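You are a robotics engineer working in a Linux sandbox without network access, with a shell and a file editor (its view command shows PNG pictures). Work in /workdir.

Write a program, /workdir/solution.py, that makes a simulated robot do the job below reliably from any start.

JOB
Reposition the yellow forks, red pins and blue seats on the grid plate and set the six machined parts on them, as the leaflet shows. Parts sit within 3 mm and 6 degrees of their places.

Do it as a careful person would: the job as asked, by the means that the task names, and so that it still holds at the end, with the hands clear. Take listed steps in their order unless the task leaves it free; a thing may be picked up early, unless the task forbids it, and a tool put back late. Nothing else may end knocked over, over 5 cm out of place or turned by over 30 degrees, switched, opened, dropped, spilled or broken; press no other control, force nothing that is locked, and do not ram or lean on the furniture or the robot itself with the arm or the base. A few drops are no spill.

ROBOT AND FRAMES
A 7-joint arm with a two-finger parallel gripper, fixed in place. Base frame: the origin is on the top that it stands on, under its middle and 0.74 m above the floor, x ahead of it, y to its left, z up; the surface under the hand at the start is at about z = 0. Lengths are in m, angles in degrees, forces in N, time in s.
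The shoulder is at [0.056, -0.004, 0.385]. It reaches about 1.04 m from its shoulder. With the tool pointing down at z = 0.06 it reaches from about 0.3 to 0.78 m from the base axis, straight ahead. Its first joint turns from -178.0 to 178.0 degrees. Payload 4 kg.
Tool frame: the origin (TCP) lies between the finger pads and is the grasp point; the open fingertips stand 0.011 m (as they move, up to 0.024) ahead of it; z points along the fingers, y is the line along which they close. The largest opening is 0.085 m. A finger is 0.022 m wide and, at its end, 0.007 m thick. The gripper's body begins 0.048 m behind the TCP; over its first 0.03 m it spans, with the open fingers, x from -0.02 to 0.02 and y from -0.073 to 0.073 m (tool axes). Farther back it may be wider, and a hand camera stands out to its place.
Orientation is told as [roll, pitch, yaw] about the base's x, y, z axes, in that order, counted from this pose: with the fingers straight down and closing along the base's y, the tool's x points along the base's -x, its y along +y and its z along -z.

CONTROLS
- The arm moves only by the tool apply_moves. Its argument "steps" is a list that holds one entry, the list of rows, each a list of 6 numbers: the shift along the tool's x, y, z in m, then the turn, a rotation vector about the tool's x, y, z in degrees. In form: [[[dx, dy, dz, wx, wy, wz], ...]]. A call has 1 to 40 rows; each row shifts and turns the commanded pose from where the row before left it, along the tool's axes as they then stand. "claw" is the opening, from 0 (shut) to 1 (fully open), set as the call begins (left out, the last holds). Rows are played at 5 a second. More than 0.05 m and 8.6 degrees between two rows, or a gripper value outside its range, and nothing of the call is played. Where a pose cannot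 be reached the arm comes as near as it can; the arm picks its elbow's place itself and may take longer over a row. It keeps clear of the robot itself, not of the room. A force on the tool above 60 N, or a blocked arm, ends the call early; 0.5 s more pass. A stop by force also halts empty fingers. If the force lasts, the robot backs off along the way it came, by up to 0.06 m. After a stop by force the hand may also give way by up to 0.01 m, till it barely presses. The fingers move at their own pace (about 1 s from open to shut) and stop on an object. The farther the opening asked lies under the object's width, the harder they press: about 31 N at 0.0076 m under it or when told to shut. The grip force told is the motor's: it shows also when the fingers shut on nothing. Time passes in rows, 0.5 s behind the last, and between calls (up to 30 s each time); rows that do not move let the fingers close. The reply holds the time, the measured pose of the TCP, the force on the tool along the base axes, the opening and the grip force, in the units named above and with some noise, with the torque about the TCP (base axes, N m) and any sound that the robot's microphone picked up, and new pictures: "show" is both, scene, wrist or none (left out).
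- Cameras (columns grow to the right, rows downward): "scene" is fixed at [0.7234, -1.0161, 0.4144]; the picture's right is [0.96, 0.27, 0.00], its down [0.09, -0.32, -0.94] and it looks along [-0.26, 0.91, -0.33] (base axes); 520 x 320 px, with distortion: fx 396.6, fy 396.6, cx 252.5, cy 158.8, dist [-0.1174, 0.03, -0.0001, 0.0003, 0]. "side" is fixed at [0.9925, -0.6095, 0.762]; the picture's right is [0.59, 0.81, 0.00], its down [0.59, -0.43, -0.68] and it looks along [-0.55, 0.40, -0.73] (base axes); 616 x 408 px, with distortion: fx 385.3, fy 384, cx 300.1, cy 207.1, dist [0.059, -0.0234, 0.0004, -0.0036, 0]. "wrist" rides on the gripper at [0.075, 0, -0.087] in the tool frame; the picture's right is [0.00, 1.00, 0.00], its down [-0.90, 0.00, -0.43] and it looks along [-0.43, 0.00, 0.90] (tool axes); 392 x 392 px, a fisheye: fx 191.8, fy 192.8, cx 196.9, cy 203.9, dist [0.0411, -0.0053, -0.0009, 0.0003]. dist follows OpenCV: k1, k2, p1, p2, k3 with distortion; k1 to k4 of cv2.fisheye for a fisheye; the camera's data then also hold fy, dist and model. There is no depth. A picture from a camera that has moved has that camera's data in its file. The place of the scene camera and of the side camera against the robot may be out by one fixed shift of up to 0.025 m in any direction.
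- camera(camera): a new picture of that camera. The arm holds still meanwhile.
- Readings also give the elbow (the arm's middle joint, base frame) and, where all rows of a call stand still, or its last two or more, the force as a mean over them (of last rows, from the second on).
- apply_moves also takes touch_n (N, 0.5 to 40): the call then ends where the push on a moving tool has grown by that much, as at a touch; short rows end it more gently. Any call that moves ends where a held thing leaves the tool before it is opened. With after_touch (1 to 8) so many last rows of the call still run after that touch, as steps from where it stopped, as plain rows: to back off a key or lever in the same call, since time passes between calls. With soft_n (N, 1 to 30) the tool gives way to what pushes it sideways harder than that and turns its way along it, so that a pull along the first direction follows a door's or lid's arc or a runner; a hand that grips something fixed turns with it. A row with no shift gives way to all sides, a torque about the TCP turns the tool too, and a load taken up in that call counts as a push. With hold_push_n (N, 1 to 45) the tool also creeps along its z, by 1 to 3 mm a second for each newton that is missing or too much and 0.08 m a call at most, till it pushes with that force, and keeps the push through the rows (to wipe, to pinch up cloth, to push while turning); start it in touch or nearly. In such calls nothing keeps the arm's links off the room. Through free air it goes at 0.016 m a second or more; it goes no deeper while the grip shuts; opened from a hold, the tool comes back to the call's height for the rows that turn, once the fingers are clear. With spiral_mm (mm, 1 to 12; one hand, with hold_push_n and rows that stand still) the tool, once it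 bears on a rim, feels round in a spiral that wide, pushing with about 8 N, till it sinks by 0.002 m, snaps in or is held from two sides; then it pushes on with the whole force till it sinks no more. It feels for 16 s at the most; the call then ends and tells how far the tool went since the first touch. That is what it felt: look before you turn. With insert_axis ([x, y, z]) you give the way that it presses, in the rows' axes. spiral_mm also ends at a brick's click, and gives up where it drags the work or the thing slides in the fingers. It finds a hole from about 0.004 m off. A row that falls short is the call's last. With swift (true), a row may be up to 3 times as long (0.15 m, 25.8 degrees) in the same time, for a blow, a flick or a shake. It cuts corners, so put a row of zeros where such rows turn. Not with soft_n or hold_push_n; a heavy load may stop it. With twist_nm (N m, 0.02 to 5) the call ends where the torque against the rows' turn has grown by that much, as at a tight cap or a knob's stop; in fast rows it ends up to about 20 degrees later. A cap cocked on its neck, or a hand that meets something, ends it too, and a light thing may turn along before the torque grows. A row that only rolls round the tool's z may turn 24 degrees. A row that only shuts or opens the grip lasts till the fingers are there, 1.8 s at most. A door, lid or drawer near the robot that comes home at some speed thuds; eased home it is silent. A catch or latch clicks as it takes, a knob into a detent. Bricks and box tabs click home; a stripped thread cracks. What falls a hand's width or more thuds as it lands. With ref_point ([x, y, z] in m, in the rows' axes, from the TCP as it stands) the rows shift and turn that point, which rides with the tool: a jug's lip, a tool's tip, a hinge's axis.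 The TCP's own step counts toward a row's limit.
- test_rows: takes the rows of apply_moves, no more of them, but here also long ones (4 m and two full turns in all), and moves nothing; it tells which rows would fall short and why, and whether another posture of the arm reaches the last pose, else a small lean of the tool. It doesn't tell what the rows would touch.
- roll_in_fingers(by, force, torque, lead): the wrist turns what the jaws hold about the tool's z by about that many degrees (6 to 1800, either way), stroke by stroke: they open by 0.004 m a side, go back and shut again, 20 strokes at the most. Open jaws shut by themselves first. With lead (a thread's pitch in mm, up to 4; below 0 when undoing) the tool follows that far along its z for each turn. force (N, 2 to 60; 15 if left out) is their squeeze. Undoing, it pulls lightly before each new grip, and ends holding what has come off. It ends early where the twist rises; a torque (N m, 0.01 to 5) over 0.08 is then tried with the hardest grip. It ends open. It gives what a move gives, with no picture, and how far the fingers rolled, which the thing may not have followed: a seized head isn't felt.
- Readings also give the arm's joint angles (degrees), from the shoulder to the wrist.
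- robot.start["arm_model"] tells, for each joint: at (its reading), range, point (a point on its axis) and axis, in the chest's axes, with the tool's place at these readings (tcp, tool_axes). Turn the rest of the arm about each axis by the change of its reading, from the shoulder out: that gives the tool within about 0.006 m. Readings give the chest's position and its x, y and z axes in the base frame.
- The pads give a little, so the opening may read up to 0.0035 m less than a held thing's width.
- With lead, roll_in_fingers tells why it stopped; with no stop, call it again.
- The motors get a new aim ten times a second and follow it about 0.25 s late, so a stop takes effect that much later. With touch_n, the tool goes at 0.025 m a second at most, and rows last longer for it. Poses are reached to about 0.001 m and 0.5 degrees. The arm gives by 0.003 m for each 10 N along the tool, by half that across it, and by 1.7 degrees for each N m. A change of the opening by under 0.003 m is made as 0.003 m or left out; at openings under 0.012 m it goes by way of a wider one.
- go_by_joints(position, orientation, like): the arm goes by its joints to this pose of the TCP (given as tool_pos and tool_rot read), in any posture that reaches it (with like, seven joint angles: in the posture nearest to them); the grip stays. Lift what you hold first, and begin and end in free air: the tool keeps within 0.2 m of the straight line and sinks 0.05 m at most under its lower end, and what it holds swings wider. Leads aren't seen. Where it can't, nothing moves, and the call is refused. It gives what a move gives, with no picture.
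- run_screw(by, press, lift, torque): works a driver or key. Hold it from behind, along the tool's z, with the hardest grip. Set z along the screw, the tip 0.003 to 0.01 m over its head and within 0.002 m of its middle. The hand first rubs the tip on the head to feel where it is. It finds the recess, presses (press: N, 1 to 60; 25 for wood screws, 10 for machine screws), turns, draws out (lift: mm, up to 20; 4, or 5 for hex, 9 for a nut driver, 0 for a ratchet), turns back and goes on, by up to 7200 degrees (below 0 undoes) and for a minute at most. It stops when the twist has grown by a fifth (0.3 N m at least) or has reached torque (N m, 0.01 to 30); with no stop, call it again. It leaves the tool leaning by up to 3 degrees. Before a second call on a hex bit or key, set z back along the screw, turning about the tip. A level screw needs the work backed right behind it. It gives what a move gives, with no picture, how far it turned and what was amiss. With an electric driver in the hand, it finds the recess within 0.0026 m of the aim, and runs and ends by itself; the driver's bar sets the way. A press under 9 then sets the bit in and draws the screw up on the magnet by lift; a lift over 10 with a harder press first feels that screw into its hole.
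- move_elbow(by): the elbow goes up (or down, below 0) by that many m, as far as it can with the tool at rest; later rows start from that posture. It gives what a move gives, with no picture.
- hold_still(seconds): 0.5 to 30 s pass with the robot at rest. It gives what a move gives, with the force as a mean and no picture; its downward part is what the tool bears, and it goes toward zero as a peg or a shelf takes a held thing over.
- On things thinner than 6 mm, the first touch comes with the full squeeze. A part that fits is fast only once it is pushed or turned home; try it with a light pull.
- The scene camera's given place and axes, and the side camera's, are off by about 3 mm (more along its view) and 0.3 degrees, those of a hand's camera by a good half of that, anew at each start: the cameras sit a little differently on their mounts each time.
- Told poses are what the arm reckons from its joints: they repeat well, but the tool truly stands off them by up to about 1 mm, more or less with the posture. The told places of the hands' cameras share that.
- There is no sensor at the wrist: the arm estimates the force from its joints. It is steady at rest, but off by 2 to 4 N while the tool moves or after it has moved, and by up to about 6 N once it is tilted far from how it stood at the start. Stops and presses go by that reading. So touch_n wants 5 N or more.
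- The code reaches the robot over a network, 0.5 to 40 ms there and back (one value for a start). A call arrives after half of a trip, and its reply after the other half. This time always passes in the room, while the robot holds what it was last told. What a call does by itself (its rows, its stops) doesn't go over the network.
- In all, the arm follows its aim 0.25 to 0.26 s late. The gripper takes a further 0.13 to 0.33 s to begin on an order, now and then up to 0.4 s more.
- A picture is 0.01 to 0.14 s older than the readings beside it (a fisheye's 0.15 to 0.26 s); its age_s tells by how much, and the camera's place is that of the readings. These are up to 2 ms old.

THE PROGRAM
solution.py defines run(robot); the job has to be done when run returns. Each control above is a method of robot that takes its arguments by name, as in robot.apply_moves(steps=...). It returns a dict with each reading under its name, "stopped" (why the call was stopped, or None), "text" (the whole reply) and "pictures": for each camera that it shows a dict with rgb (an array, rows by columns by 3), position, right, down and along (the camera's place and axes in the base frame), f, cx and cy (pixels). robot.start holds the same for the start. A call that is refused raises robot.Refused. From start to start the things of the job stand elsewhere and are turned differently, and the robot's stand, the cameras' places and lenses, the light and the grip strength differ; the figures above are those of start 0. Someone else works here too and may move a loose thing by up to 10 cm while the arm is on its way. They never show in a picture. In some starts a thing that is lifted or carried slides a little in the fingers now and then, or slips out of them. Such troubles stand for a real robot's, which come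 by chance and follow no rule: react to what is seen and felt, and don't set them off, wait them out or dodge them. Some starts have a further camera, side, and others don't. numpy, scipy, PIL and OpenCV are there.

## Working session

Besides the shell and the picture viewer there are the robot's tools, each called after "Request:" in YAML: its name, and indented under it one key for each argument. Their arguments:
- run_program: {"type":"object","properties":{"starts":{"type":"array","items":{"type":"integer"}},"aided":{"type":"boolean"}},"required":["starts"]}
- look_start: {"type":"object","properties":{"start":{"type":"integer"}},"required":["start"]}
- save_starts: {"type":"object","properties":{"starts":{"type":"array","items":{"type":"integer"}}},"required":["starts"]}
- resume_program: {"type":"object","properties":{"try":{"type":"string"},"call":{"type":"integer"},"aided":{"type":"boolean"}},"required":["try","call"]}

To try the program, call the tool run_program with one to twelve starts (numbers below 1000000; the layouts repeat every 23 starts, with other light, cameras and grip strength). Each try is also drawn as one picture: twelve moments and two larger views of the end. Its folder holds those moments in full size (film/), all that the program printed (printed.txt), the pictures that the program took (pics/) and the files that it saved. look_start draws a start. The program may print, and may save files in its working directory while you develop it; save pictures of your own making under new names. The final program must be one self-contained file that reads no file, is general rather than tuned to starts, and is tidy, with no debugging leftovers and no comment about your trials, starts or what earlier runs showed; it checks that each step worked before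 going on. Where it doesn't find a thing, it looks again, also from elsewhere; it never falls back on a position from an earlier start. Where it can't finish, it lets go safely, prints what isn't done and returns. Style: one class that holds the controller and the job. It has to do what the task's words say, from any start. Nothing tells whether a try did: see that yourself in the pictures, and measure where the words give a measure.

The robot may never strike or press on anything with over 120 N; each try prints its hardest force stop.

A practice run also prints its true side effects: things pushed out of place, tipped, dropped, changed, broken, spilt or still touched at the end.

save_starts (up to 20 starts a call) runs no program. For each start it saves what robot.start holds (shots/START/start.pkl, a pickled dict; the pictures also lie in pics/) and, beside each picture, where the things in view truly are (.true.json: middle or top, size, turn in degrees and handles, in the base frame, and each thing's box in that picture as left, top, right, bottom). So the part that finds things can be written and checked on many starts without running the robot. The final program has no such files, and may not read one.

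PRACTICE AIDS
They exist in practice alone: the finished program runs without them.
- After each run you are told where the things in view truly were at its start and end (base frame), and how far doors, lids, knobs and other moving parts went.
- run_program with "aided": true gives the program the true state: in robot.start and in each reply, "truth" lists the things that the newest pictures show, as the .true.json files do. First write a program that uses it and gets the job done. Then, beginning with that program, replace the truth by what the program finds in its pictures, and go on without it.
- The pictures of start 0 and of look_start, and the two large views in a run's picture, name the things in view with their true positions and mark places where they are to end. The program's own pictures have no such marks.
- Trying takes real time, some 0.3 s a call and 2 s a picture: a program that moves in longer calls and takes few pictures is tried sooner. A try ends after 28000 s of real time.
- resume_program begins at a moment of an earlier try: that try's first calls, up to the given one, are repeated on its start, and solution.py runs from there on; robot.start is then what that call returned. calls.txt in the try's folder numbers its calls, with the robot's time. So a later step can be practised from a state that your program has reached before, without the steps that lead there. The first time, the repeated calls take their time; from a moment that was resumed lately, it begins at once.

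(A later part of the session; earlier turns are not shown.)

```bash
cd /workdir && cat src/f_find.py
```

```text
# ---------------------------------------------------------------- finding things

COUNTS = {"fork": 2, "shaft": 1, "seat": 3, "pin": 4, "brass bush": 1, "tie bar": 1, "nylon bush": 1,
          "pillow block": 1, "steel bush": 1}
ROUND = ("pin", "seat", "brass bush", "steel bush", "nylon bush")
# The usual ways to lie and those that a thing can be left in, as roll and pitch.
LYING = {"fork": [(roll, 0) for roll in (0, 8, -8, -56, -66, -90, 56, 66, 113)] + [(0, 90), (0, -90)],
         "pin": [(0, 0), (90, 0)], "seat": [(0, 0), (43, 0), (90, 0), (180, 0)], "shaft": [(0, 0)],
         "pillow block": [(0, 0), (90, 0), (180, 0), (0, 125)], "tie bar": [(0, 0), (90, 0), (0, 90)],
         **{bush: [(0, 0), (84, 0), (180, 0)] for bush in ROUND[2:]}}
STABLE = {"fork": [(-90, 0), (113, 0)], "pin": [(90, 0)], "seat": [(90, 0)], "shaft": [(0, 0)],
          "tie bar": [(0, 0), (0, 90)], "pillow block": [(0, 0), (90, 0)],
          **dict.fromkeys(ROUND[2:], [(0, 0), (84, 0)])}
PEGGED, SHANK = ("fork", "pin", "seat"), 13 * MM
LEAFLET_WIDTH, LEAFLET_HEIGHT, LEAFLET_SLOPE = 0.42, 0.27, 2.0
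BENCH = np.array([[-0.68, -0.41], [0.68, 0.40]])


def make_thing(kind, shape, T, quality=0.0, merit=0.0):
    """A thing at a pose.  lead tells how sure it is which of its ends is which."""
    return Record(kind=kind, shape=shape, T=T, quality=quality, merit=merit, lead=1.0)


def white_balance(views, plate):
    """The colour cast of the camera, from the grey plate."""
    points = carry(plate, HOLES[:23] + [PITCH / 2, 0, 0])
    colours = np.concatenate([sample(v.rgb.astype(np.float32), project(v, points))[in_sight(v, points)] for v in views])
    return np.exp(np.median(np.log(colours + 4) - np.log(colours + 4).mean(1, keepdims=True), 0))


def find_leaflet(views, plate):
    """The pose of the middle of the leaflet's foot: the line where the bench stops showing."""
    along = np.arange(-0.4, 0.4, 4 * MM)
    behind = np.arange(0.135, 0.32, MM)
    best, foot = -1, None
    for angle in np.arange(-9, 9.1, 0.75):
        frame = plate @ pose(turn(Z, angle), -PLATE_TOP * Z)
        grid = carry(frame, level_grid(along, behind, 0))
        bench = np.max([sample(v.maps["bench"] * v.usable, project(v, grid)) for v in views], 0)
        step = (bench[:-8] + bench[2:-6] - bench[6:-2] - bench[8:]) / 2
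        fit = cv2.blur(step, (round(LEAFLET_WIDTH / (4 * MM)), 1), borderType=cv2.BORDER_CONSTANT)
        _, top, _, (i, j) = cv2.minMaxLoc(fit)
        if top > best:
            best, foot = top, frame @ pose(p=[along[i], behind[j + 4], 0])
    return foot if best > 0.3 else None


def wall_heights(points, plate, leaflet):
    """How high the leaflet and the bench's back stand over the points."""
    local = carry(inverse(leaflet), points)
    lean = np.minimum(local[..., 1] * LEAFLET_SLOPE + 6 * MM, LEAFLET_HEIGHT)
    under = (abs(local[..., 0]) < LEAFLET_WIDTH / 2 + 8 * MM) & (local[..., 1] > -MM)
    return np.where(carry(inverse(plate), points)[..., 1] > BENCH[1, 1], 1.0, lean * under).astype(np.float32)


def weigh(view, plate, leaflet):
    """Adds to the view, for each colour, what each pixel says for a thing being there and how much it counts."""
    view.plate, pixels = plate, np.mgrid[:view.rgb.shape[1], :view.rgb.shape[0]].T
    ground = on_level(view, pixels, 0)
    low, top = (carry(inverse(plate), p)[..., :2] for p in (ground, on_level(view, pixels, PLATE_TOP)))
    over = [np.all(abs(p) < PLATE_HALF + 4 * MM, -1) for p in (low, top)]
    face = np.all(abs(top) < PLATE_HALF - 24 * MM, -1)
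    hole = np.linalg.norm((top + HOLES[0, :2] + PITCH / 2) % PITCH - PITCH / 2, axis=-1) < 11 * MM
    bench = np.all((low > BENCH[0]) & (low < BENCH[1]), -1) & (wall_heights(ground, plate, leaflet) == 0)
    bench &= ~over[0] & ~over[1] & (stand_distance(ground) > 0.01)
    grey = view.image.mean(2)
    bare = face & ~hole & (view.usable * view.maps["metal"] > 0.5)
    filled = np.clip(np.where(bare, grey, local_mean(grey, bare, 10)), 0, 255).astype(np.uint8)
    usual = np.where(face, cv2.medianBlur(filled, 51), local_mean(grey, view.maps["bench"], 25))
    level = view.level = np.log((grey + 6) / (usual + 6))
    odd = np.where(face, soft(abs(level), 0.15, 0.15), 1) * view.maps["metal"]
    # Steel may be as grey as the plate, but it is never as even.
    slope = np.hypot(*np.gradient(cv2.GaussianBlur(np.log(grey + 12), (0, 0), 0.7)))
    plain = cv2.erode((view.maps["metal"] > 0.5).astype(np.uint8) & ~hole & face, np.ones((5, 5), np.uint8))
    rough = soft(cv2.GaussianBlur(np.minimum(slope, 0.15) * plain, (0, 0), 1.8), 0.04, 0.03) * view.maps["metal"]
    counts = view.usable * (bench + 0.6 * (face & ~hole))
    corner = np.linalg.norm(top - RED_CORNER[:2], axis=-1) < 22 * MM
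    says = {"red": (view.maps["red"], view.usable * ~corner), "blue": (view.maps["blue"], view.usable),
            "yellow": (view.maps["yellow"], view.usable), "brass": (view.maps["brass"], view.usable),
            "black": (odd * (1 - soft(level, -0.35, 0.3)), counts),
            "metal": (np.maximum(odd * soft(level, -0.6, 0.3), rough), counts)}
    view.evidence = {colour: np.dstack([share * weight, weight]).astype(np.float32)
                     for colour, (share, weight) in says.items()}


def colour_share(views, colour, points):
    """How much the views agree that the points have the colour."""
    total = np.zeros(points.shape[:-1] + (2,), np.float32) + [0.04, 0.2]
    for view in views:
        near = 0.1 / np.sum((points - view.T[:3, 3]) ** 2, -1, keepdims=True)
        total += sample(view.evidence[colour], project(view, points)) * np.minimum(near, 3)
    return total[..., 0] / total[..., 1]


def apart_from(views, things, colour):
    """Copies of the views in which those of the things that have the colour say nothing about it."""
    copies = []
    for view in views:
        free = np.ones(view.rgb.shape[:2] + (1,), np.uint8)
        for thing in (t for t in things if t.shape.colour == colour):
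            pixels = project(view, carry(thing.T, thing.shape.skin))
            cv2.fillConvexPoly(free, cv2.convexHull(np.round(pixels).astype(np.int32)), 0)
        copies.append(Record(**{**vars(view), "evidence": {colour: view.evidence[colour] * free}}))
    return copies


def colour_spots(views, colour, middle, reach):
    """Places within reach of a point where something of the colour seems to be."""
    xs, ys = (np.arange(m - reach, m + reach, 5 * MM) for m in middle[:2])
    share = np.max([colour_share(views, colour, level_grid(xs, ys, z)) for z in (0.012, 0.025, 0.038, 0.055)], 0)
    share = cv2.GaussianBlur(share, (0, 0), 1.2)
    peak = (share == cv2.dilate(share, np.ones((9, 9), np.uint8))) & (share > 0.3)
    return level_grid(xs, ys, 0)[peak][np.argsort(-share[peak])[:14]]


def up_in(kind, roll, pitch):
    """Which way is up in the frame of a thing that lies so, with all the ways that come to the same."""
    return symmetries(kind, 1)[:, :3, :3] @ (turn(Y, pitch) @ turn(X, roll))[2]


def leanings(kind):
    """Rolls and pitches, evenly spread, that come near to every way in which the thing could be propped up."""
    lies = list(LYING[kind])
    ups = np.concatenate([up_in(kind, *lie) for lie in lies])
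    for pitch, roll in itertools.product(sorted(range(-90, 91, 6), key=abs), range(0, 360, 6)):
        up = (turn(Y, pitch) @ turn(X, roll))[2]
        if angle_between(ups, up).min() > 19:
            lies.append((roll, pitch))
            ups = np.r_[ups, up_in(kind, roll, pitch)]
    return lies


def resting(kind, shape, lies):
    """The thing at the origin in each of these ways and at every heading, with points in it and round it."""
    ways = []
    for roll, pitch in lies:
        R = turn(Y, pitch) @ turn(X, roll)
        at = shape.skin @ R.T
        T = pose(R, -np.r_[(R @ shape.middle)[:2], at[:, 2].min()])
        at, inner = carry(T, shape.skin), carry(T, shape.inner)
        if shape.colour == "metal":
            inner = np.array([[*p[:2], at[np.hypot(*(at - p)[:, :2].T) < 6 * MM, 2].max() - MM] for p in inner])
        ring = np.c_[arc(0, 0, 1, 0, 360, 25)[:-1], np.zeros(24)]
        outer = at[np.argmax(at @ ring.T, 0)] + ring * 6 * MM
        level = roll % 180 == pitch == 0
        spins = pose(turn(Z, np.arange(0, 360 if kind == "fork" or not level else 1 if kind in ROUND else 180, 15)))
        usual = roll == pitch == 0 or kind == "fork" and pitch == 0 or kind in ("pin", "seat") and roll == 90
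        ways.append(Record(T=spins @ T, inner=carry(spins, inner), outer=carry(spins, outer),
                           upright=roll == pitch == 0, odd=0 if usual else 0.12))
    return ways


def guesses(kind, shape, views, spot, plate, propped):
    """The likeliest poses of the thing near a spot, going by colour alone."""
    cell, size = 3 * MM, 2 * np.linalg.norm(shape.skin - shape.middle, axis=1).max()
    slack = int(max(np.ptp(shape.skin, axis=0).max() * 0.3, 12 * MM) / cell)
    half = slack + int((size / 2 + 12 * MM) / cell)
    side = np.arange(-half, half + 1) * cell
    volume = np.stack([colour_share(views, shape.colour, level_grid(side, side, z * cell) + spot)
                       for z in range(int((size + PLATE_TOP) / cell) + 3)])
    strides = np.array([1, len(side), len(side) ** 2])
    shifts = level_grid(*[np.arange(-slack, slack + 1)] * 2, 0).reshape(-1, 3)
    local = abs(carry(inverse(plate), spot + shifts * cell)[:, :2]) - PLATE_HALF
    on_plate = local.max(1) < 0
    found = []
    for way in shape.leanings if propped else shape.ways:
        for level in (0, PLATE_TOP, PLATE_TOP - SHANK)[:2 + (way.upright and kind in PEGGED)]:
            places = shifts[on_plate if level else local.max(1) > -0.02 * (propped or kind == "fork")]
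            if len(places):
                starts = (places + [half, half, 0]).astype(int) @ strides
                cells = (np.round((p + level * Z) / cell).astype(int) @ strides for p in (way.inner, way.outer))
                inner, outer = (volume.ravel()[starts[:, None, None] + c].mean(2) for c in cells)
                score = inner - 0.6 * outer - way.odd
                i, j = np.unravel_index(np.argmax(score), score.shape)
                found.append((score[i, j], shifted(way.T[j], spot + places[i] * cell + level * Z)))
    return sorted(found, key=lambda f: -f[0])


def best_views(views, point, count=3):
    """The views that show a point best."""
    seeing = [v for v in views if sample(v.usable, project(v, point[None]))[0] > 0.5]
    return sorted(seeing, key=lambda v: np.linalg.norm(v.T[:3, 3] - point) ** 2 / (v.T[2, 3] - point[2]))[:count]


def overlap(shape, T, other):
    """Whether a thing at the pose T would be inside another."""
    return depth_in(other.shape, carry(inverse(other.T) @ T, shape.skin)).max() > 3 * MM or \
        np.linalg.norm(carry(T, shape.middle) - carry(other.T, other.shape.middle)) < 15 * MM


def mean_shift(shape, A, B):
    """How far, on the whole, a thing moves from one pose to another."""
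    return np.linalg.norm(carry(A, shape.skin) - carry(B, shape.skin), axis=1).mean()


def turned_round(shape, T):
    """The pose of a round thing that lies or leans with its ends the other way round."""
    middle = pose(p=carry(T, shape.inner.mean(0) * Z))
    return middle @ pose(turn(Z if abs(T[2, 2]) < 0.2 else np.cross(T[:3, 2], Z), 180)) @ inverse(middle) @ T


def seen_on(shape, T, points, views, value):
    """The mean, over the views, of value(view) at those of the thing's points that show."""
    points = carry(T, points)
    values = np.concatenate([sample(value(v).astype(np.float32), project(v, points))
                             [in_sight(v, points) & ~hidden(shape, T, points, v.T[:3, 3])] for v in views])
    return values.sum() / (len(values) + 5)


def right_stuff(thing, views):
    """What speaks for a bush being of its kind: nylon is white, steel mirrors the bench."""
    if thing.kind not in ("nylon bush", "steel bush"):
        return 0.0
    wall, ends = (np.concatenate([np.c_[disc(r), np.full(36, z)] for z in heights]) * MM
                  for r, heights in ((14, (10, 18)), (11, (0, 38.6))))
    white = (seen_on(thing.shape, thing.T, wall, views, lambda v: soft(v.maps["metal"] + v.level, 0.2, 0.8) - 0.5)
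             + seen_on(thing.shape, thing.T, ends, views, lambda v: soft(v.level, 0.35, 0.3) - 0.5))
    return white * (0.4 if thing.kind == "nylon bush" else -0.4)


def settled(kind, shape, T):
    """The pose near T in which the thing rests squarely on the bench, on the plate or in a hole, or None."""
    ups = np.concatenate([up_in(kind, *lie) for lie in (STABLE[kind] + [(0, 0)] if kind == "fork" else LYING[kind])])
    up = T[:3, :3] @ ups[np.argmax(ups @ T[2, :3])]
    middle = pose(p=carry(T, shape.middle))
    T = middle @ pose(turn(np.cross(up, Z), angle_between(up, Z))) @ inverse(middle) @ T
    levels = [0, PLATE_TOP]
    if kind in PEGGED and T[2, 2] > 0.9:
        levels = [PLATE_TOP - SHANK] + levels * (kind != "fork")
    gaps = np.array(levels) - carry(T, shape.edges[:, 0])[:, 2].min()
    gap = gaps[np.argmin(abs(gaps))]
    return shifted(T, gap * Z) if angle_between(up, Z) < (5 if kind == "fork" else 12) and abs(gap) < 3.5 * MM else None


def ends_agree(shape, T, views):
    """From -1 to 1: how far the views show steel where the thing's bare ends should be."""
    return seen_on(shape, T, shape.bare[::8], views, lambda v: v.maps["metal"] - v.maps[shape.colour])


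def fitted(kind, shape, T, views, reach=4, others=()):
    """The thing as it lies near the pose T, with the merit of its edges and details."""
    tilt = 8 if kind == "fork" else 2
    T, quality = fit_pose(shape, T, views, (5, 5, 1, tilt, tilt, 10), reach=reach, others=others)
    square = settled(kind, shape, T)
    if square is not None:
        square, fit = fit_pose(shape, square, views, (3, 3, 0.02, 0.02, 0.02, 3), reach=2, others=others)
        if fit > quality - (0.15 if kind == "fork" else 0.3):
            T, quality = square, max(fit, quality)
    return make_thing(kind, shape, T, quality, quality + ends_agree(shape, T, views) / 4)


def steel_seen(thing, view):
    """By how much (cm2) the steel outweighs the rest where the view should show the thing's bare ends."""
    points, eye = carry(thing.T, thing.shape.bare), view.T[:3, 3]
    points = points[in_sight(view, points) & ~hidden(thing.shape, thing.T, points, eye)]
    size = 1.2 * MM * view.f[0] / np.linalg.norm(eye - thing.T[:3, 3])
    pixels = np.unique(np.round(project(view, points) / size), axis=0) * size
    return (2 * sample(view.maps["metal"], pixels) - 1).sum() * 0.12 ** 2


def fitted_either_way(kind, shape, T, views, reach, others, lead=0.0):
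    """As fitted, but a round thing that lies or leans is also tried with its ends the other way round.

    lead is how far earlier views favoured the present way.
    """
    fit = fitted(kind, shape, T, views, reach, others)
    if kind in ROUND and abs(fit.T[2, 2]) < 0.96:
        rival = fitted(kind, shape, turned_round(shape, fit.T), views, reach, others)
        gain = fit.merit - rival.merit + 0.7 * np.mean([steel_seen(fit, v) - steel_seen(rival, v) for v in views])
        lead += gain * min(0.17 / np.linalg.norm((views[0].T - fit.T)[:3, 3]), 1)
        fit = fit if lead >= 0 else rival
        fit.lead = min(abs(lead), 1)
    return fit


def candidates(kind, shape, views, spot, plate, others, propped=False):
    """What the thing's pose may be near a spot, if it lies in a usual way or if it is propped up anyhow."""
    views = best_views(views, spot + 0.025 * Z, 4)
    options = guesses(kind, shape, views, spot, plate, propped) if views else []
    found = []
    for score, T in options[:8 if propped or kind == "fork" else 3]:
        if score > max(0.25, options[0][0] - 0.22):
            if propped:
                T = fit_pose(shape, T, views[:3], (5, 5, 3, 10, 10, 10), others=others)[0]
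            fit = fitted_either_way(kind, shape, T, views[:3], 4 if len(views) > 1 else 6, others)
            fit.colour = score + right_stuff(fit, views[:3]) - 0.08 * propped
            found += [fit] * (fit.quality > (0.42 if propped else 0.3))
    return found


def recognise(shapes, wanted, known, views, plate, leaflet, middle, reach):
    """Finds the wanted things (a list of kinds) within reach of a point, apart from the known ones."""
    found = []
    for kinds in (("pin", "seat", "fork"), ("shaft",), ("brass bush",), ("tie bar", "pillow block"), ROUND[3:]):
        options = []
        for kind in sorted(set(kinds) & set(wanted)):
            rest = apart_from(views, known + found, shapes[kind].colour) if len(wanted) < 5 else views
            for spot in colour_spots(rest, shapes[kind].colour, middle, reach):
                taken = any(np.hypot(*(carry(t.T, t.shape.inner) - spot)[:, :2].T).min() < 12 * MM
                            for t in known + found)
                if not taken and wall_heights(spot, plate, leaflet) < 0.02:
                    others = [(t.shape, t.T) for t in known if np.linalg.norm(t.T[:3, 3] - spot) < 0.1]
                    for propped in (False, True)[:1 + (len(wanted) < 5)]:
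                        options += candidates(kind, shapes[kind], rest, spot, plate, others, propped)
        for option in sorted(options, key=lambda o: -o.merit - o.colour):
            needed = sum(t.kind == option.kind for t in found) < wanted.count(option.kind)
            if needed and option.merit + option.colour > 0.8 \
                    and not any(overlap(option.shape, option.T, t) for t in known + found):
                found.append(option)
    return found
```

```bash
cd /workdir && cat src/h_plan.py src/g_arm.py
```

```text
# ---------------------------------------------------------------- choosing grips
# Faces to grip (mm): closing direction, width, middle, half the contact's size
# along one direction in the pads' plane and across it, and a cost.

FACES = {"fork": [(s * X, 68, (0, 15.2, 47), Z, 21, 6.5, 0) for s in (1, -1)]
         + [(s * Y, 13.7, (0, 15.2, 44), Z, 8, 30, 0) for s in (1, -1)]
         + [(s * Y, 13.7, (x, 15.2, 56), Z, 16, 10, 1) for s in (1, -1) for x in (-22, 22)]
         + [(s * X, 80, (0, 4.2, 17.6), Y, 17, 4.5, 3) for s in (1, -1)],
         "pin": [(Y, 23.7, (0, 0, 20.6), Z, 7.4, 0, 0)] + [(s * Z, 46.5, (0, 0, 23.5), X, 2, 2, 3) for s in (1, -1)],
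         "seat": [(Y, 37.8, (0, 0, 24), Z, 11, 0, 0)],
         "shaft": [(Y, 27.7, (0, 0, 0), X, 34, 0, 0), (Z, 24, (0, 0, 0), X, 34, 6.5, 0),
                   (Y, 27.7, (22, 0, 0), X, 12, 0, 1), (Z, 24, (22, 0, 0), X, 12, 6.5, 1)],
         "pillow block": [(Y, 32, (0, 0, 26), Z, 17, 18, 0), (X, 36, (0, 0, 24), Z, 10, 15, 0)],
         "tie bar": [(Y, 21.8, (0, 0, 7.5), X, 34, 7, 0), (Z, 15, (0, 0, 7.5), X, 34, 10, 0),
                     (Y, 21.8, (32, 0, 7.5), X, 20, 7, 1), (Z, 15, (32, 0, 7.5), X, 20, 10, 1)],
         **dict.fromkeys(ROUND[2:], [(Y, 34, (0, 0, 34.1), Z, 4.4, 0, 0), (Y, 28, (0, 0, 15), Z, 14, 0, 2)]
                         + [(s * Z, 38.6, (0, 0, 19.3), X, 9, 9, 2) for s in (1, -1)])}
BACK_OFF, DRAG, REGRIP_COST = 55 * MM, 36 * MM, 3.0
ROOM_TO_OPEN, LEAST_ROOM = 10 * MM, 4.5 * MM
MOST_SKEW = 24 * 37 * MM  # degrees askew times width: the wider a thing, the less the closing fingers can turn it


def make_grips(kind, shape):
    """All sound grips on the thing: the tool's pose in its frame, the width and a cost.

    Grips that differ only by a shift of the pads are one family.
    """
    holds, widths, costs, families = [], [], [], []
    for number, (closing, width, middle, along, long, wide, extra) in enumerate(FACES[kind]):
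        width, middle, step = width * MM, np.array(middle) * MM, 4 if extra else 2 if kind in ROUND else 3
        patch = level_grid(np.linspace(-long, long, 21), np.linspace(-wide, wide, 5), 0).reshape(-1, 3) * MM
        patch = middle + patch @ [along, np.cross(closing, along), closing]
        R = turn(closing, np.arange(0, 360, 7.5)) @ np.stack([np.cross(closing, along), closing, along], 1)
        tip, side = tip_reach(width), 12 if wide or long > 10 else 8
        offsets = level_grid(np.arange(-side, side + 1, step), np.arange(-6, 22, step), 0)
        offsets = offsets[..., [0, 2, 1]] * MM - tip * Z
        hold = pose(R[:, None, None], middle + np.einsum("aij,dxj->adxi", R, offsets))
        at = carry(inverse(hold), patch)
        on_pad = np.minimum(11 * MM - abs(at[..., 0]), 18 * MM - abs(at[..., 2] - tip + 18 * MM))
        share = soft(on_pad, 0.5 * MM, MM) + 1e-9
        centre = np.average(at, -2, np.broadcast_to(share[..., None], at.shape))
        firm = np.average(np.linalg.norm(at - centre[..., None, :], axis=-1), -1, share) * (share.sum(-1) > 4)
        firm = np.minimum(firm / min(firm.max(), 5.5 * MM), 1)
        margin = np.minimum(14 * MM - abs(centre[..., 0]), tip - centre[..., 2])
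        lever = np.linalg.norm((carry(inverse(hold), shape.inner.mean(0)) - centre)[..., ::2], axis=-1)
        cost = 3 * (1 - firm) + 1.5 * np.clip(1 - margin / (12 * MM), 0, 1) + lever / 0.05 + extra
        sound = (firm > 0.45) & (margin > 3 * MM)
        sound[sound] = touch(shape, hold[sound], swept_hand(min(width + ROOM_TO_OPEN, MAX_OPENING))) < -2 * MM
        cost[~sound] = np.inf
        sound[:, 1:] &= cost[:, 1:] < np.minimum.accumulate(cost, 1)[:, :-1] - 0.02
        holds.append(hold[sound]), costs.append(cost[sound]), widths.append(np.full(sound.sum(), width))
        families.append(np.nonzero(sound)[0] + number * len(R))
    hold, width, cost, family = map(np.concatenate, (holds, widths, costs, families))
    _, family = np.unique(family, return_inverse=True)
    heads = [np.argmin(np.where(family == f, cost, np.inf)) for f in range(family.max() + 1)]
    return Record(hold=hold, width=width, cost=cost, family=family, heads=hold[heads])


def swept_hand(width):
    """Points on the inner side of the open hand, at its place and on the way there."""
    points = hand_points(width, range(8))
    points = points[(abs(points[:, 1]) < width / 2 + 8 * MM) & (points[:, 2] > -55 * MM)]
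    return np.concatenate([points, points[points[:, 2] > 0] - 0.03 * Z])


def touch(shape, tools, points):
    """How deep the hand's points reach into the thing, for tool poses in its frame."""
    return depth_in(shape, carry(tools, points)).max(1, initial=-1)


def symmetries(kind, step=15):
    """The turns that leave the thing looking the same."""
    if kind in ROUND:
        return pose(turn(Z, np.arange(0, 360, step)))
    if kind == "fork":
        return np.eye(4)[None]
    rolls = pose(turn(X, np.arange(0, 360, 60) if kind == "shaft" else np.zeros(1)))
    if kind == "tie bar":
        rolls = np.array([np.eye(4), pose(turn(X, 180), 15 * MM * Z)])
    return np.concatenate([rolls, pose(turn(Z, 180)) @ rolls])


def make_station(thing, T, room, bans, hand=None):
    """A pose of the thing, with a first estimate of what each grip costs there.

    Where the thing is picked up (hand is then the hand's present pose, and
    grips like it are preferred) the fingers may come in barely open, or askew
    if it lies loose, since they turn it as they close.  Grips like a ban are barred.
    """
    grips, same = thing.shape.grips, symmetries(thing.kind)
    if thing.kind in ROUND and abs(T[2, 2]) < 0.98:
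        same = pose(turn(Z, np.degrees(np.arctan2(T[2, 1], T[2, 0])))) @ same
    styles = [(0, ROOM_TO_OPEN, 0)] + [(0, LEAST_ROOM, 2.5)] * (hand is not None)
    under = room.floor[map_cells(carry(T, thing.shape.inner))]
    if hand is not None and under.max() == 0 and thing.kind not in ROUND:
        styles += [(skew, ROOM_TO_OPEN + abs(skew) * 0.8 * MM, abs(skew) / 8) for skew in (-12, 12, -24, 24)]
    middle = pose(p=carry(T, thing.shape.middle))
    poses = np.concatenate([middle @ pose(turn(Z, skew)) @ inverse(middle) @ T @ same for skew, _, _ in styles])
    askew, slack, extra = np.repeat(styles, len(same), 0).T
    tools = (poses @ grips.heads[:, None]).reshape(-1, 4, 4)
    lean = angle_between(tools[:, :3, 2], -Z)
    cost = (lean / 50) ** 2 + 2 * tools[:, 2, 1] ** 2 + np.tile(extra, len(grips.heads))
    cost += np.where(lean < 80, postures(tools @ pose(p=15 * MM * Z))[1].min(1), np.inf) * 0.5
    if hand is not None:
        cost += 0.7 * np.minimum(twist(tools, hand) / 15, 1)
    for ban in bans:
        cost[(np.linalg.norm(tools[:, :3, 3] - ban[:3, 3], axis=1) < 0.04) & (twist(tools, ban) < 12)] = np.inf
    cost = cost.reshape(-1, len(poses))[grips.family]
    up = np.einsum("ek,gkj->jge", poses[:, 2], grips.hold)
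    width = grips.width[:, None]
    tips = up[3] + up[2] * tip_reach(width) - 11 * MM * abs(up[0]) - width / 2 * abs(up[1])
    cost[(tips < under.min() + FLOOR_GAP) | (width * abs(askew) > MOST_SKEW)] = np.inf
    return Record(T=T, place=None, poses=poses, askew=askew, slack=slack, room=room, cost=cost, best=cost.min(1),
                  checked=~np.isfinite(cost))


def in_the_hand(T):
    """The station of a thing that is held already."""
    return Record(poses=T[None], slack=np.zeros(1), cost=np.zeros((1, 1)), best=np.zeros(1),
                  checked=np.ones((1, 1), bool))


def check_grips(thing, station, g, e):
    """Adds to the costs of some grips what it takes to get the hand there and away."""
    grips, room = thing.shape.grips, station.room
    for width, slack in set(zip(grips.width[g], station.slack[e])):
        some = (grips.width[g] == width) & (station.slack[e] == slack)
        tools, opening = station.poses[e[some]] @ grips.hold[g[some]], min(width + slack, MAX_OPENING)
        q = postures(tools)[0]
        passed = tools, tools @ pose(p=-BACK_OFF * Z), shifted(tools, 0.05 * Z)
        strain = np.max([postures(T)[1] for T in passed], 0)
        strain = (strain + arm_crowding(room, q)).min(1)
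        cost = np.where(np.isfinite(strain), 0.0, np.inf)
        hand = np.r_[hand_points(opening), hand_points(width, (0, 4))]
        for points in (hand[::7], hand, hand - 0.4 * BACK_OFF * Z, hand - BACK_OFF * Z):
            free = np.isfinite(cost)
            cost[free] = np.maximum(cost[free], crowding(room, carry(tools[free], points)))
        if slack > ROOM_TO_OPEN:
            free = np.nonzero(np.isfinite(cost))[0]
            turned = carry(station.poses[e[some][free]], thing.shape.skin)
            cost[free[(touch(thing.shape, inverse(station.T) @ tools[free], swept_hand(opening)) > -2 * MM)
                      | (room.tops[map_cells(turned)] > turned[..., 2] + 3 * MM).any(1)]] = np.inf
        station.cost[g[some], e[some]] += cost + 0.5 * strain
    station.checked[g, e] = True
    tried = np.zeros((len(grips.heads), len(station.poses)))
    np.add.at(tried, (grips.family[g], e), np.where(np.isfinite(station.cost[g, e]), 0.01, 0.05))
    station.cost += tried[grips.family] * ~station.checked
    station.best = station.cost.min(1)


def cheapest_way(thing, start, stops, ends, patience=150):
    """The best series of moves from the start, by at most two stops, to one of the ends.

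    Gives its cost and its first move, or (inf, None).
    """
    grips = thing.shape.grips
    stations = [start, *stops, *ends]
    first_end = 1 + len(stops)

    def leg_costs(k):
        usable = np.nonzero(np.isfinite(stations[k].best))[0]
        sums = np.array([s.best[usable] for s in stations]) + (stations[k].best + grips.cost)[usable]
        return sums.min(1, initial=np.inf)

    legs = np.array([leg_costs(k) for k in range(len(stations))])
    for _ in range(patience):
        ways = [((0, k), legs[0, k]) for k in range(first_end, len(stations))]
        if stops:
            last = legs[:first_end, first_end:].argmin(1) + first_end
            rest = legs[np.arange(first_end), last][1:] + REGRIP_COST
            k = np.argmin(legs[0, 1:first_end] + rest)
            ways.append(((0, k + 1, last[k + 1]), legs[0, k + 1] + rest[k]))
            both = legs[0, 1:first_end, None] + REGRIP_COST + legs[1:first_end, 1:first_end] + rest
            j, k = np.unravel_index(np.argmin(both), both.shape)
            ways.append(((0, j + 1, k + 1, last[k + 1]), both[j, k]))
        way, total = min(ways, key=lambda w: w[1], default=(None, np.inf))
        if not np.isfinite(total):
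            break
        plan, changed = [], set()
        for a, b in zip(way, way[1:]):
            both = stations[a].best + stations[b].best + grips.cost
            g = np.argmin(both)
            plan.append((stations[a], g, stations[b]))
            for k in (a, b):
                s = stations[k]
                if not s.checked[g, np.argmin(s.cost[g])]:
                    usable = np.nonzero(np.isfinite(both))[0]
                    usable = usable[np.isfinite(s.best[usable])]
                    elsewhere = both[usable] - s.best[usable]
                    whole = np.where(s.checked[usable], np.inf, s.cost[usable] + elsewhere[:, None])
                    top = np.argsort(whole, axis=None)[:min(120, np.isfinite(whole).sum())]
                    check_grips(thing, s, usable[top // whole.shape[1]], top % whole.shape[1])
                    changed.add(k)
        if not changed:
            a, g, b = plan[0]
            i, j = np.argmin(a.cost[g]), np.argmin(b.cost[g])
            return total, Record(pick=a.poses[i] @ grips.hold[g], hold=grips.hold[g], width=grips.width[g],
                                 opening=min(grips.width[g] + a.slack[i], MAX_OPENING), goal=b.poses[j], place=b.place)
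        for k in changed:
            legs[k] = legs[:, k] = leg_costs(k)
    return np.inf, None


# ---------------------------------------------------------------- the leaflet's steps
# Each place: what goes there, between which holes, its heading on the plate,
# the height of its origin over the plate and how far it slides home (mm).

STEPS = [[("fork", "A3 A4", -90, -13, 13), ("fork", "C3 C4", 90, -13, 13)],
         [("pin", hole, 0, -13, 13) for hole in ("A1", "B1", "C1", "D2")],
         [("seat", hole, 0, -12.7, 13) for hole in ("E4", "F3", "G4")],
         [("pillow block", "A1 B1", 0, 16, 19)], [("tie bar", "C1 D2", 45, 16, 19)],
         [("shaft", "A3 C4", 0, 45.8, 24)],
         [("brass bush", "E4", 0, 12.7, 11)], [("steel bush", "F3", 0, 12.7, 11)], [("nylon bush", "G4", 0, 12.7, 11)]]


def make_place(kind, holes, yaw, height, depth):
    middle = np.mean([HOLES[HOLE_NAMES.index(name)] for name in holes.split()], 0)
    return Record(kind=kind, holes=holes.split(), on_plate=pose(turn(Z, yaw), middle + height * MM * Z),
                  depth=depth * MM)


def hole_places(kind):
    """Every place in the plate's holes that a fork, a pin or a seat could take."""
    if kind != "fork":
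        return [make_place(kind, name, 0, -13, 13) for name in HOLE_NAMES] * (kind in PEGGED)
    return [make_place(kind, f"{a} {b}", heading(q - p) + flip, -13, 13)
            for (a, p), (b, q) in itertools.combinations(zip(HOLE_NAMES, HOLES), 2)
            if np.linalg.norm(q - p) < 1.01 * PITCH for flip in (0, 180)]


def clearance(room, plate, level=0.0):
    """For each cell of the map, how far off the bench's edges, the stand and all above the level are."""
    grid = map_grid(0.07)
    local = carry(inverse(plate), grid)[..., :2]
    on_bench = np.all((local > BENCH[0] + 0.03) & (local < BENCH[1]), -1)
    free = (room.tops <= level) & on_bench & (stand_distance(grid) > 0.03)
    return cv2.distanceTransform(free.astype(np.uint8), cv2.DIST_L2, 5) * CELL


def free_spots(room, plate, count, keep_off=()):
    """Roomy places on the bench that the hand reaches well, away from some points."""
    grid, gap = map_grid()[::4, ::4], clearance(room, plate)[::4, ::4]
    merit = np.minimum(gap, 0.13) - 0.35 * abs(np.linalg.norm(grid, axis=-1) - 0.5) - (gap < 0.075)
    merit -= 0.006 * np.maximum(abs(heading(grid - SHOULDER)) - 65, 0)
    for point in keep_off:
        merit -= 0.2 * (np.linalg.norm(grid - point, axis=-1) < 0.16)
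    spots = []
    while len(spots) < count and merit.max() > -0.5:
        spots.append(grid[np.unravel_index(np.argmax(merit), merit.shape)])
        merit -= np.linalg.norm(grid - spots[-1], axis=-1) < 0.14
    return spots


def plan_drag(thing, room, plate):
    """The tool's pose with the shut fingertips on the thing's back, and a shift that gains the thing room."""
    solid, skin = carry(thing.T, thing.shape.solid), carry(thing.T, thing.shape.skin)
    back = solid[solid[:, 2] > solid[:, 2].max() - 1.5 * MM].mean(0)
    gap = np.minimum(clearance(room, plate, skin[:, 2].min() + 5 * MM), 0.04)
    shifts = turn(Z, np.arange(0, 360, 15)) @ X * DRAG
    gaps = gap[map_cells(skin + np.multiply.outer([0.2, 0.5, 1], shifts)[:, :, None])]
    gains = (gaps.mean(2) + gaps.min(2)).sum(0) - 0.01 * np.linalg.norm(back + shifts, axis=1)
    hand = hand_points(0.0)
    for by in shifts[np.argsort(-gains)[:6]]:
        R = np.tile(SLANTS, (3, 1, 1))
        aside = np.repeat([-0.15, 0, 0.15], len(SLANTS))
        tools = pose(R, back - R[:, :, 2] * tip_reach(0) + aside[:, None] * by)
        tools[:, 2, 3] += back[2] - MM - carry(tools, hand)[..., 2].min(1)
        cost = angle_between(R[:, :, 2], -Z) / 15 + 3 * aside - 0.5 * abs(R[:, :, 0] @ unit(by))
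        for shift in (0.03 * Z, 0 * by, by / 2, by):
            q, strain = postures(shifted(tools, shift))
            cost += ((strain + arm_crowding(room, q)).min(1) + crowding(room, carry(shifted(tools, shift), hand))) / 3
        if np.isfinite(cost).any():
            return tools[np.argmin(cost)], by
    return None, None


# ---------------------------------------------------------------- arm and hand

SHOULDER = np.array([0.06, 0.0, 0.3848])
UPPER_ARM, ELBOW_OFFSET, FOREARM, WRIST_TO_TCP = 0.4208, 0.0118, 0.3144, 0.3095
HALF_TURN = np.diag([-1.0, -1.0, 1.0])
MAX_OPENING, FAR = 85 * MM, 0.8
SLANTS = np.array([turn(Z, way) @ turn(Y, lean) @ turn(Z, spin) @ DOWN for lean in (0, 18, 34, 48)
                   for way in range(0, 360 if lean else 1, 30) for spin in range(0, 360, 30)])


def forward(q):
    """Tool pose, elbow and wrist for joint angles."""
    upper_arm = turn(Z, q[..., 0]) @ turn(Y, q[..., 1])
    forearm = upper_arm @ turn(Z, -q[..., 2]) @ turn(Y, q[..., 3])
    elbow = SHOULDER + upper_arm @ [0, -ELBOW_OFFSET, UPPER_ARM]
    wrist = elbow + forearm @ [0, ELBOW_OFFSET, FOREARM]
    R = forearm @ turn(Z, -q[..., 4]) @ turn(Y, q[..., 5]) @ turn(Z, -q[..., 6]) @ HALF_TURN
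    return pose(R, wrist + WRIST_TO_TCP * R[..., 2]), elbow, wrist


def postures(T):
    """The two elbow-up postures (n x 2 x 7) for tool poses, and how strained each is."""
    T = T.reshape(-1, 4, 4)
    w = T[:, :3, 3] - WRIST_TO_TCP * T[:, :3, 2] - SHOULDER
    cosine = (np.sum(w * w, 1) - UPPER_ARM ** 2 - FOREARM ** 2) / (2 * UPPER_ARM * FOREARM)
    bend = np.arccos(np.clip(cosine, -1, 1))
    out = np.hypot(w[:, 0], w[:, 1])
    lean = np.arctan2(out, w[:, 2]) - np.arctan2(FOREARM * np.sin(bend), UPPER_ARM + FOREARM * np.cos(bend))
    M = turn(Y, -np.degrees(lean + bend)) @ turn(Z, -heading(w)) @ T[:, :3, :3] @ HALF_TURN
    q = np.degrees(np.stack([np.arctan2(w[:, 1], w[:, 0]), lean, 0 * bend, bend, -np.arctan2(M[:, 1, 2], M[:, 0, 2]),
                             np.arccos(np.clip(M[:, 2, 2], -1, 1)), -np.arctan2(M[:, 2, 1], -M[:, 2, 0])], 1))
    q = np.stack([q, wrap(q * [1, 1, 1, 1, 1, -1, 1] + [0, 0, 0, 0, 180, 0, 180])], 1)
    a = abs(q)
    spare = np.min([150 - a[..., 0], 120 - a[..., 1], a[..., 3] - 12, 142 - a[..., 3],
                    167 - a[..., 4], 113 - a[..., 5], 167 - a[..., 6]], 0)
    strain = np.clip(1 - spare / 15, 0, 1) + 0.8 * np.clip(1 - a[..., 5] / 22, 0, 1)
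    return q, np.where((spare > 0) & (out > 0.12)[:, None], strain, np.inf)


def tip_reach(width):
    """How far the fingertips stand ahead of the TCP at an opening."""
    return 11 * MM + 0.95 * (np.sqrt(0.0571 ** 2 - (width / 2 - 0.0049) ** 2) - 0.043)


def hand_boxes(width):
    """The hand as boxes in the tool frame: two corners and a spacing for points on it."""
    w, tip = width / 2 / MM, tip_reach(width) / MM
    finger = [((-11, w, tip - 6), (11, w + 7.5, tip), 6), ((-11, w, tip - 38), (11, w + 13.5, tip - 6), 8),
              ((-19, w + 2, -50), (19, w + 32, tip - 36), 10), ((-19, 0, -100), (19, max(w + 31, 68), -48), 12)]
    mirrored = [((a[0], -b[1], a[2]), (b[0], -a[1], b[2]), s) for a, b, s in finger]
    body = [((-34, -34, -165), (34, 34, -100), 14), ((-56, -17, -127), (38, 17, -86), 14),
            ((63, -16, -122), (97, 16, -85), 12), ((36, -46, -172), (81, 46, -136), 16)]
    return [(np.array(a) * MM, np.array(b) * MM, s * MM) for a, b, s in finger + mirrored + body]


@functools.lru_cache(64)
def hand_points(width, boxes=range(12)):
    """Points all over the hand's surface."""
    points = []
    for low, high, spacing in (hand_boxes(width)[k] for k in boxes):
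        axes = [np.linspace(a, b, int(np.ceil((b - a) / spacing)) + 1) for a, b in zip(low, high)]
        cells = np.stack(np.meshgrid(*axes), -1).reshape(-1, 3)
        points.append(cells[np.any(np.isclose(cells, low) | np.isclose(cells, high), 1)])
    return np.concatenate(points)


def behind_box(eye, points, low, high):
    """Whether the line from the eye to each point passes through a box."""
    way = points - eye
    way = np.where(abs(way) < 1e-9, 1e-9, way)
    a, b = (low - eye) / way, (high - eye) / way
    enter, leave = np.minimum(a, b).max(-1), np.maximum(a, b).min(-1)
    return (enter < leave) & (enter < 1) & (leave > 0)


# ---------------------------------------------------------------- the room

PLATFORM = np.array([[-0.09, -0.135, 0.068], [0.125, 0.235, 0.1]])
COLUMNS = [((0, 0), 0.115, 0.07), ((-0.05, 0.185), 0.035, 2.0), (SHOULDER[:2], 0.06, 0.45)]
STAND_BOXES = [PLATFORM] + [np.array([[x - r, y - r, 0.07], [x + r, y + r, top]]) for (x, y), r, top in COLUMNS[1:]]
CELL, MAP_CORNER, MAP_SIZE = 2 * MM, np.array([-0.5, -1.0]), (1000, 900)
MARGINS, FLOOR_GAP = np.array([2, 5, 10, 24]) * MM, 1.2 * MM


def stand_distance(points):
    """How far the points are from the robot's own stand."""
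    gap = np.linalg.norm(np.maximum(np.maximum(PLATFORM[0] - points, points - PLATFORM[1]), 0), axis=-1)
    for middle, radius, top in COLUMNS:
        aside = np.hypot(points[..., 0] - middle[0], points[..., 1] - middle[1]) - radius
        gap = np.minimum(gap, np.maximum(aside, points[..., 2] - top))
    return gap


def map_cells(points):
    cells = ((points[..., :2] - MAP_CORNER) / CELL + 0.5).astype(np.int32)
    return np.clip(cells[..., 1], 0, MAP_SIZE[0] - 1), np.clip(cells[..., 0], 0, MAP_SIZE[1] - 1)


def map_grid(z=0.0):
    return level_grid(*[MAP_CORNER[k] + CELL * np.arange(MAP_SIZE[1 - k]) for k in (0, 1)], z)


def widened(heights, by):
    if by > 6 * CELL:
        coarse = cv2.dilate(heights, np.ones((4, 4), np.uint8), anchor=(0, 0))[::4, ::4]
        return np.kron(widened(coarse, by / 4) if by <= 24 * CELL else widened(widened(coarse, by / 8), by / 8),
                       np.ones((4, 4), np.float32))
    return cv2.dilate(heights, cv2.getStructuringElement(cv2.MORPH_ELLIPSE, (2 * round(by / CELL) + 1,) * 2))


def make_room(floor, walls, solids):
    """Height maps of all that is in the way, with growing margins round it."""
    tops = walls.copy()
    for points in solids:
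        np.maximum.at(tops, map_cells(points), points[:, 2].astype(np.float32))
    tops[tops <= 0] = -1
    layers = [np.maximum(widened(floor, min(m, 4 * MM)) + FLOOR_GAP, widened(tops, m) + m) for m in MARGINS[:3]]
    both = np.maximum(tops, floor)
    return Record(floor=floor, tops=both, layers=np.stack(layers, -1).astype(np.float32),
                  transit=widened(both, MARGINS[3]) + MARGINS[3], arm=widened(both, 0.056) + 0.05,
                  to_back=cv2.distanceTransform((walls < 0.5).astype(np.uint8), cv2.DIST_L2, 3) * CELL)


def crowding(room, points):
    """How tightly sets of points (n x m x 3) pass what is in the way: 0 if freely, inf if not at all."""
    under = (room.layers[map_cells(points)] > points[..., 2:]).any(1)
    cost = np.where(under[:, 0], np.inf, under[:, 1] * 1.5 + under[:, 2] * 0.5)
    near = np.isfinite(cost) & (points[..., 0].min(1) < PLATFORM[1, 0] + 0.03)
    gap = stand_distance(points[near]).min(1, initial=1)
    cost[near] += np.where(gap < 5 * MM, np.inf, 2 * np.clip(1 - gap / 0.025, 0, 1))
    return cost


def arm_crowding(room, q):
    """How tightly the arm's links, in each posture, pass the room and the stand: 0 if freely, inf if not at all."""
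    T, elbow, wrist = forward(q)
    flange = carry(T, [0, 0, -0.19])
    points = np.concatenate([np.linspace(a, b, 5, axis=-2) for a, b in ((elbow, wrist), (wrist, flange))], -2)
    cells = map_cells(points)
    clear = ((room.arm[cells] < points[..., 2]) & (stand_distance(points) > 0.06)).all(-1)
    gap = (room.to_back[cells][..., :5] - np.linspace(0.17, 0.09, 5)).min(-1)
    return np.where(clear, np.maximum(-gap, 0) / 0.03, np.inf)


def way_clear(room, qa, qb, points):
    """Whether the hand's points and the arm pass freely as the joints go from qa to qb."""
    q = np.linspace(qa, qb, 2 + int(abs(qb - qa).max() / 2.5))
    at = carry(forward(q)[0], points)
    return bool(np.all(np.maximum(room.transit[map_cells(at)], 0.045) < at[..., 2]) and stand_distance(at).min() > 0.02
                and np.isfinite(arm_crowding(room, q)).all())


def ways_off(T, room, points):
    """Free postures that the hand gets to from a pose by rising, straight or aslant.

    Each comes with a cost, and with whether the joints have room to spare all the way.
    """
    lifts, fine = np.array([0, 0.025, 0.05, 0.08, 0.12, 0.16, 0.21, 0.27, 0.34]), np.arange(0.008, 0.34, 0.008)
    found = []
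    for slant in (0, 0.6, -0.6) + (-2,) * bool(np.hypot(*T[:2, 3]) > FAR):
        way = Z + slant * unit(T[:3, 3] * [1, 1, 0])
        tight = crowding(room, carry(shifted(T, fine[:, None] * way), points))
        blocked = (np.isinf(tight) | (tight > max(tight[0], 1)) & (slant < -1)) & (slant != 0)
        tops = shifted(T, lifts[:, None] * way)
        q, strain = postures(tops)
        # What is dropped from high up and far out may bounce out of reach.
        costs = lifts * (5 + 60 * np.maximum(np.hypot(*tops[:, :2, 3].T) - FAR, 0)) + 1.2 * (slant != 0)
        for k, w in itertools.product(range(np.sum(lifts < fine[blocked].min(initial=1))), (0, 1)):
            if (k == 0 or np.isfinite(strain[k, w]) or 25 < q[k, w, 3] < 144) and abs(q[k, w] - q[0, w]).max() < 100 \
                    and (k or not slant) and way_clear(room, q[k, w], q[k, w], points):
                worst = strain[:k + 1, w].max()
                found.append((costs[k] + min(worst, 1), q[k, w], np.isfinite(worst)))
    return found


def find_route(room, points, starts, ends):
    """Postures that lead from one of the starts to one of the ends (each with a cost), clear of everything."""
    pairs = sorted(((abs(b - a).max() / 60 + first + second, a, b) for first, a in starts for second, b in ends),
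                   key=lambda pair: pair[0])
    for _, a, b in pairs[:60] + pairs[60::5]:
        if way_clear(room, a, b, points):
            return [a, b]
    for (_, a, b), swing in itertools.product(pairs[::len(pairs) // 25 + 1], (0, -25, 25, -50, 50)):
        via = np.array([(a[0] + b[0]) / 2 + swing, 15, 0, 85, *(a[4:] + b[4:]) / 2])
        if way_clear(room, a, via, points) and way_clear(room, via, b, points):
            return [a, via, b]
    return None
```

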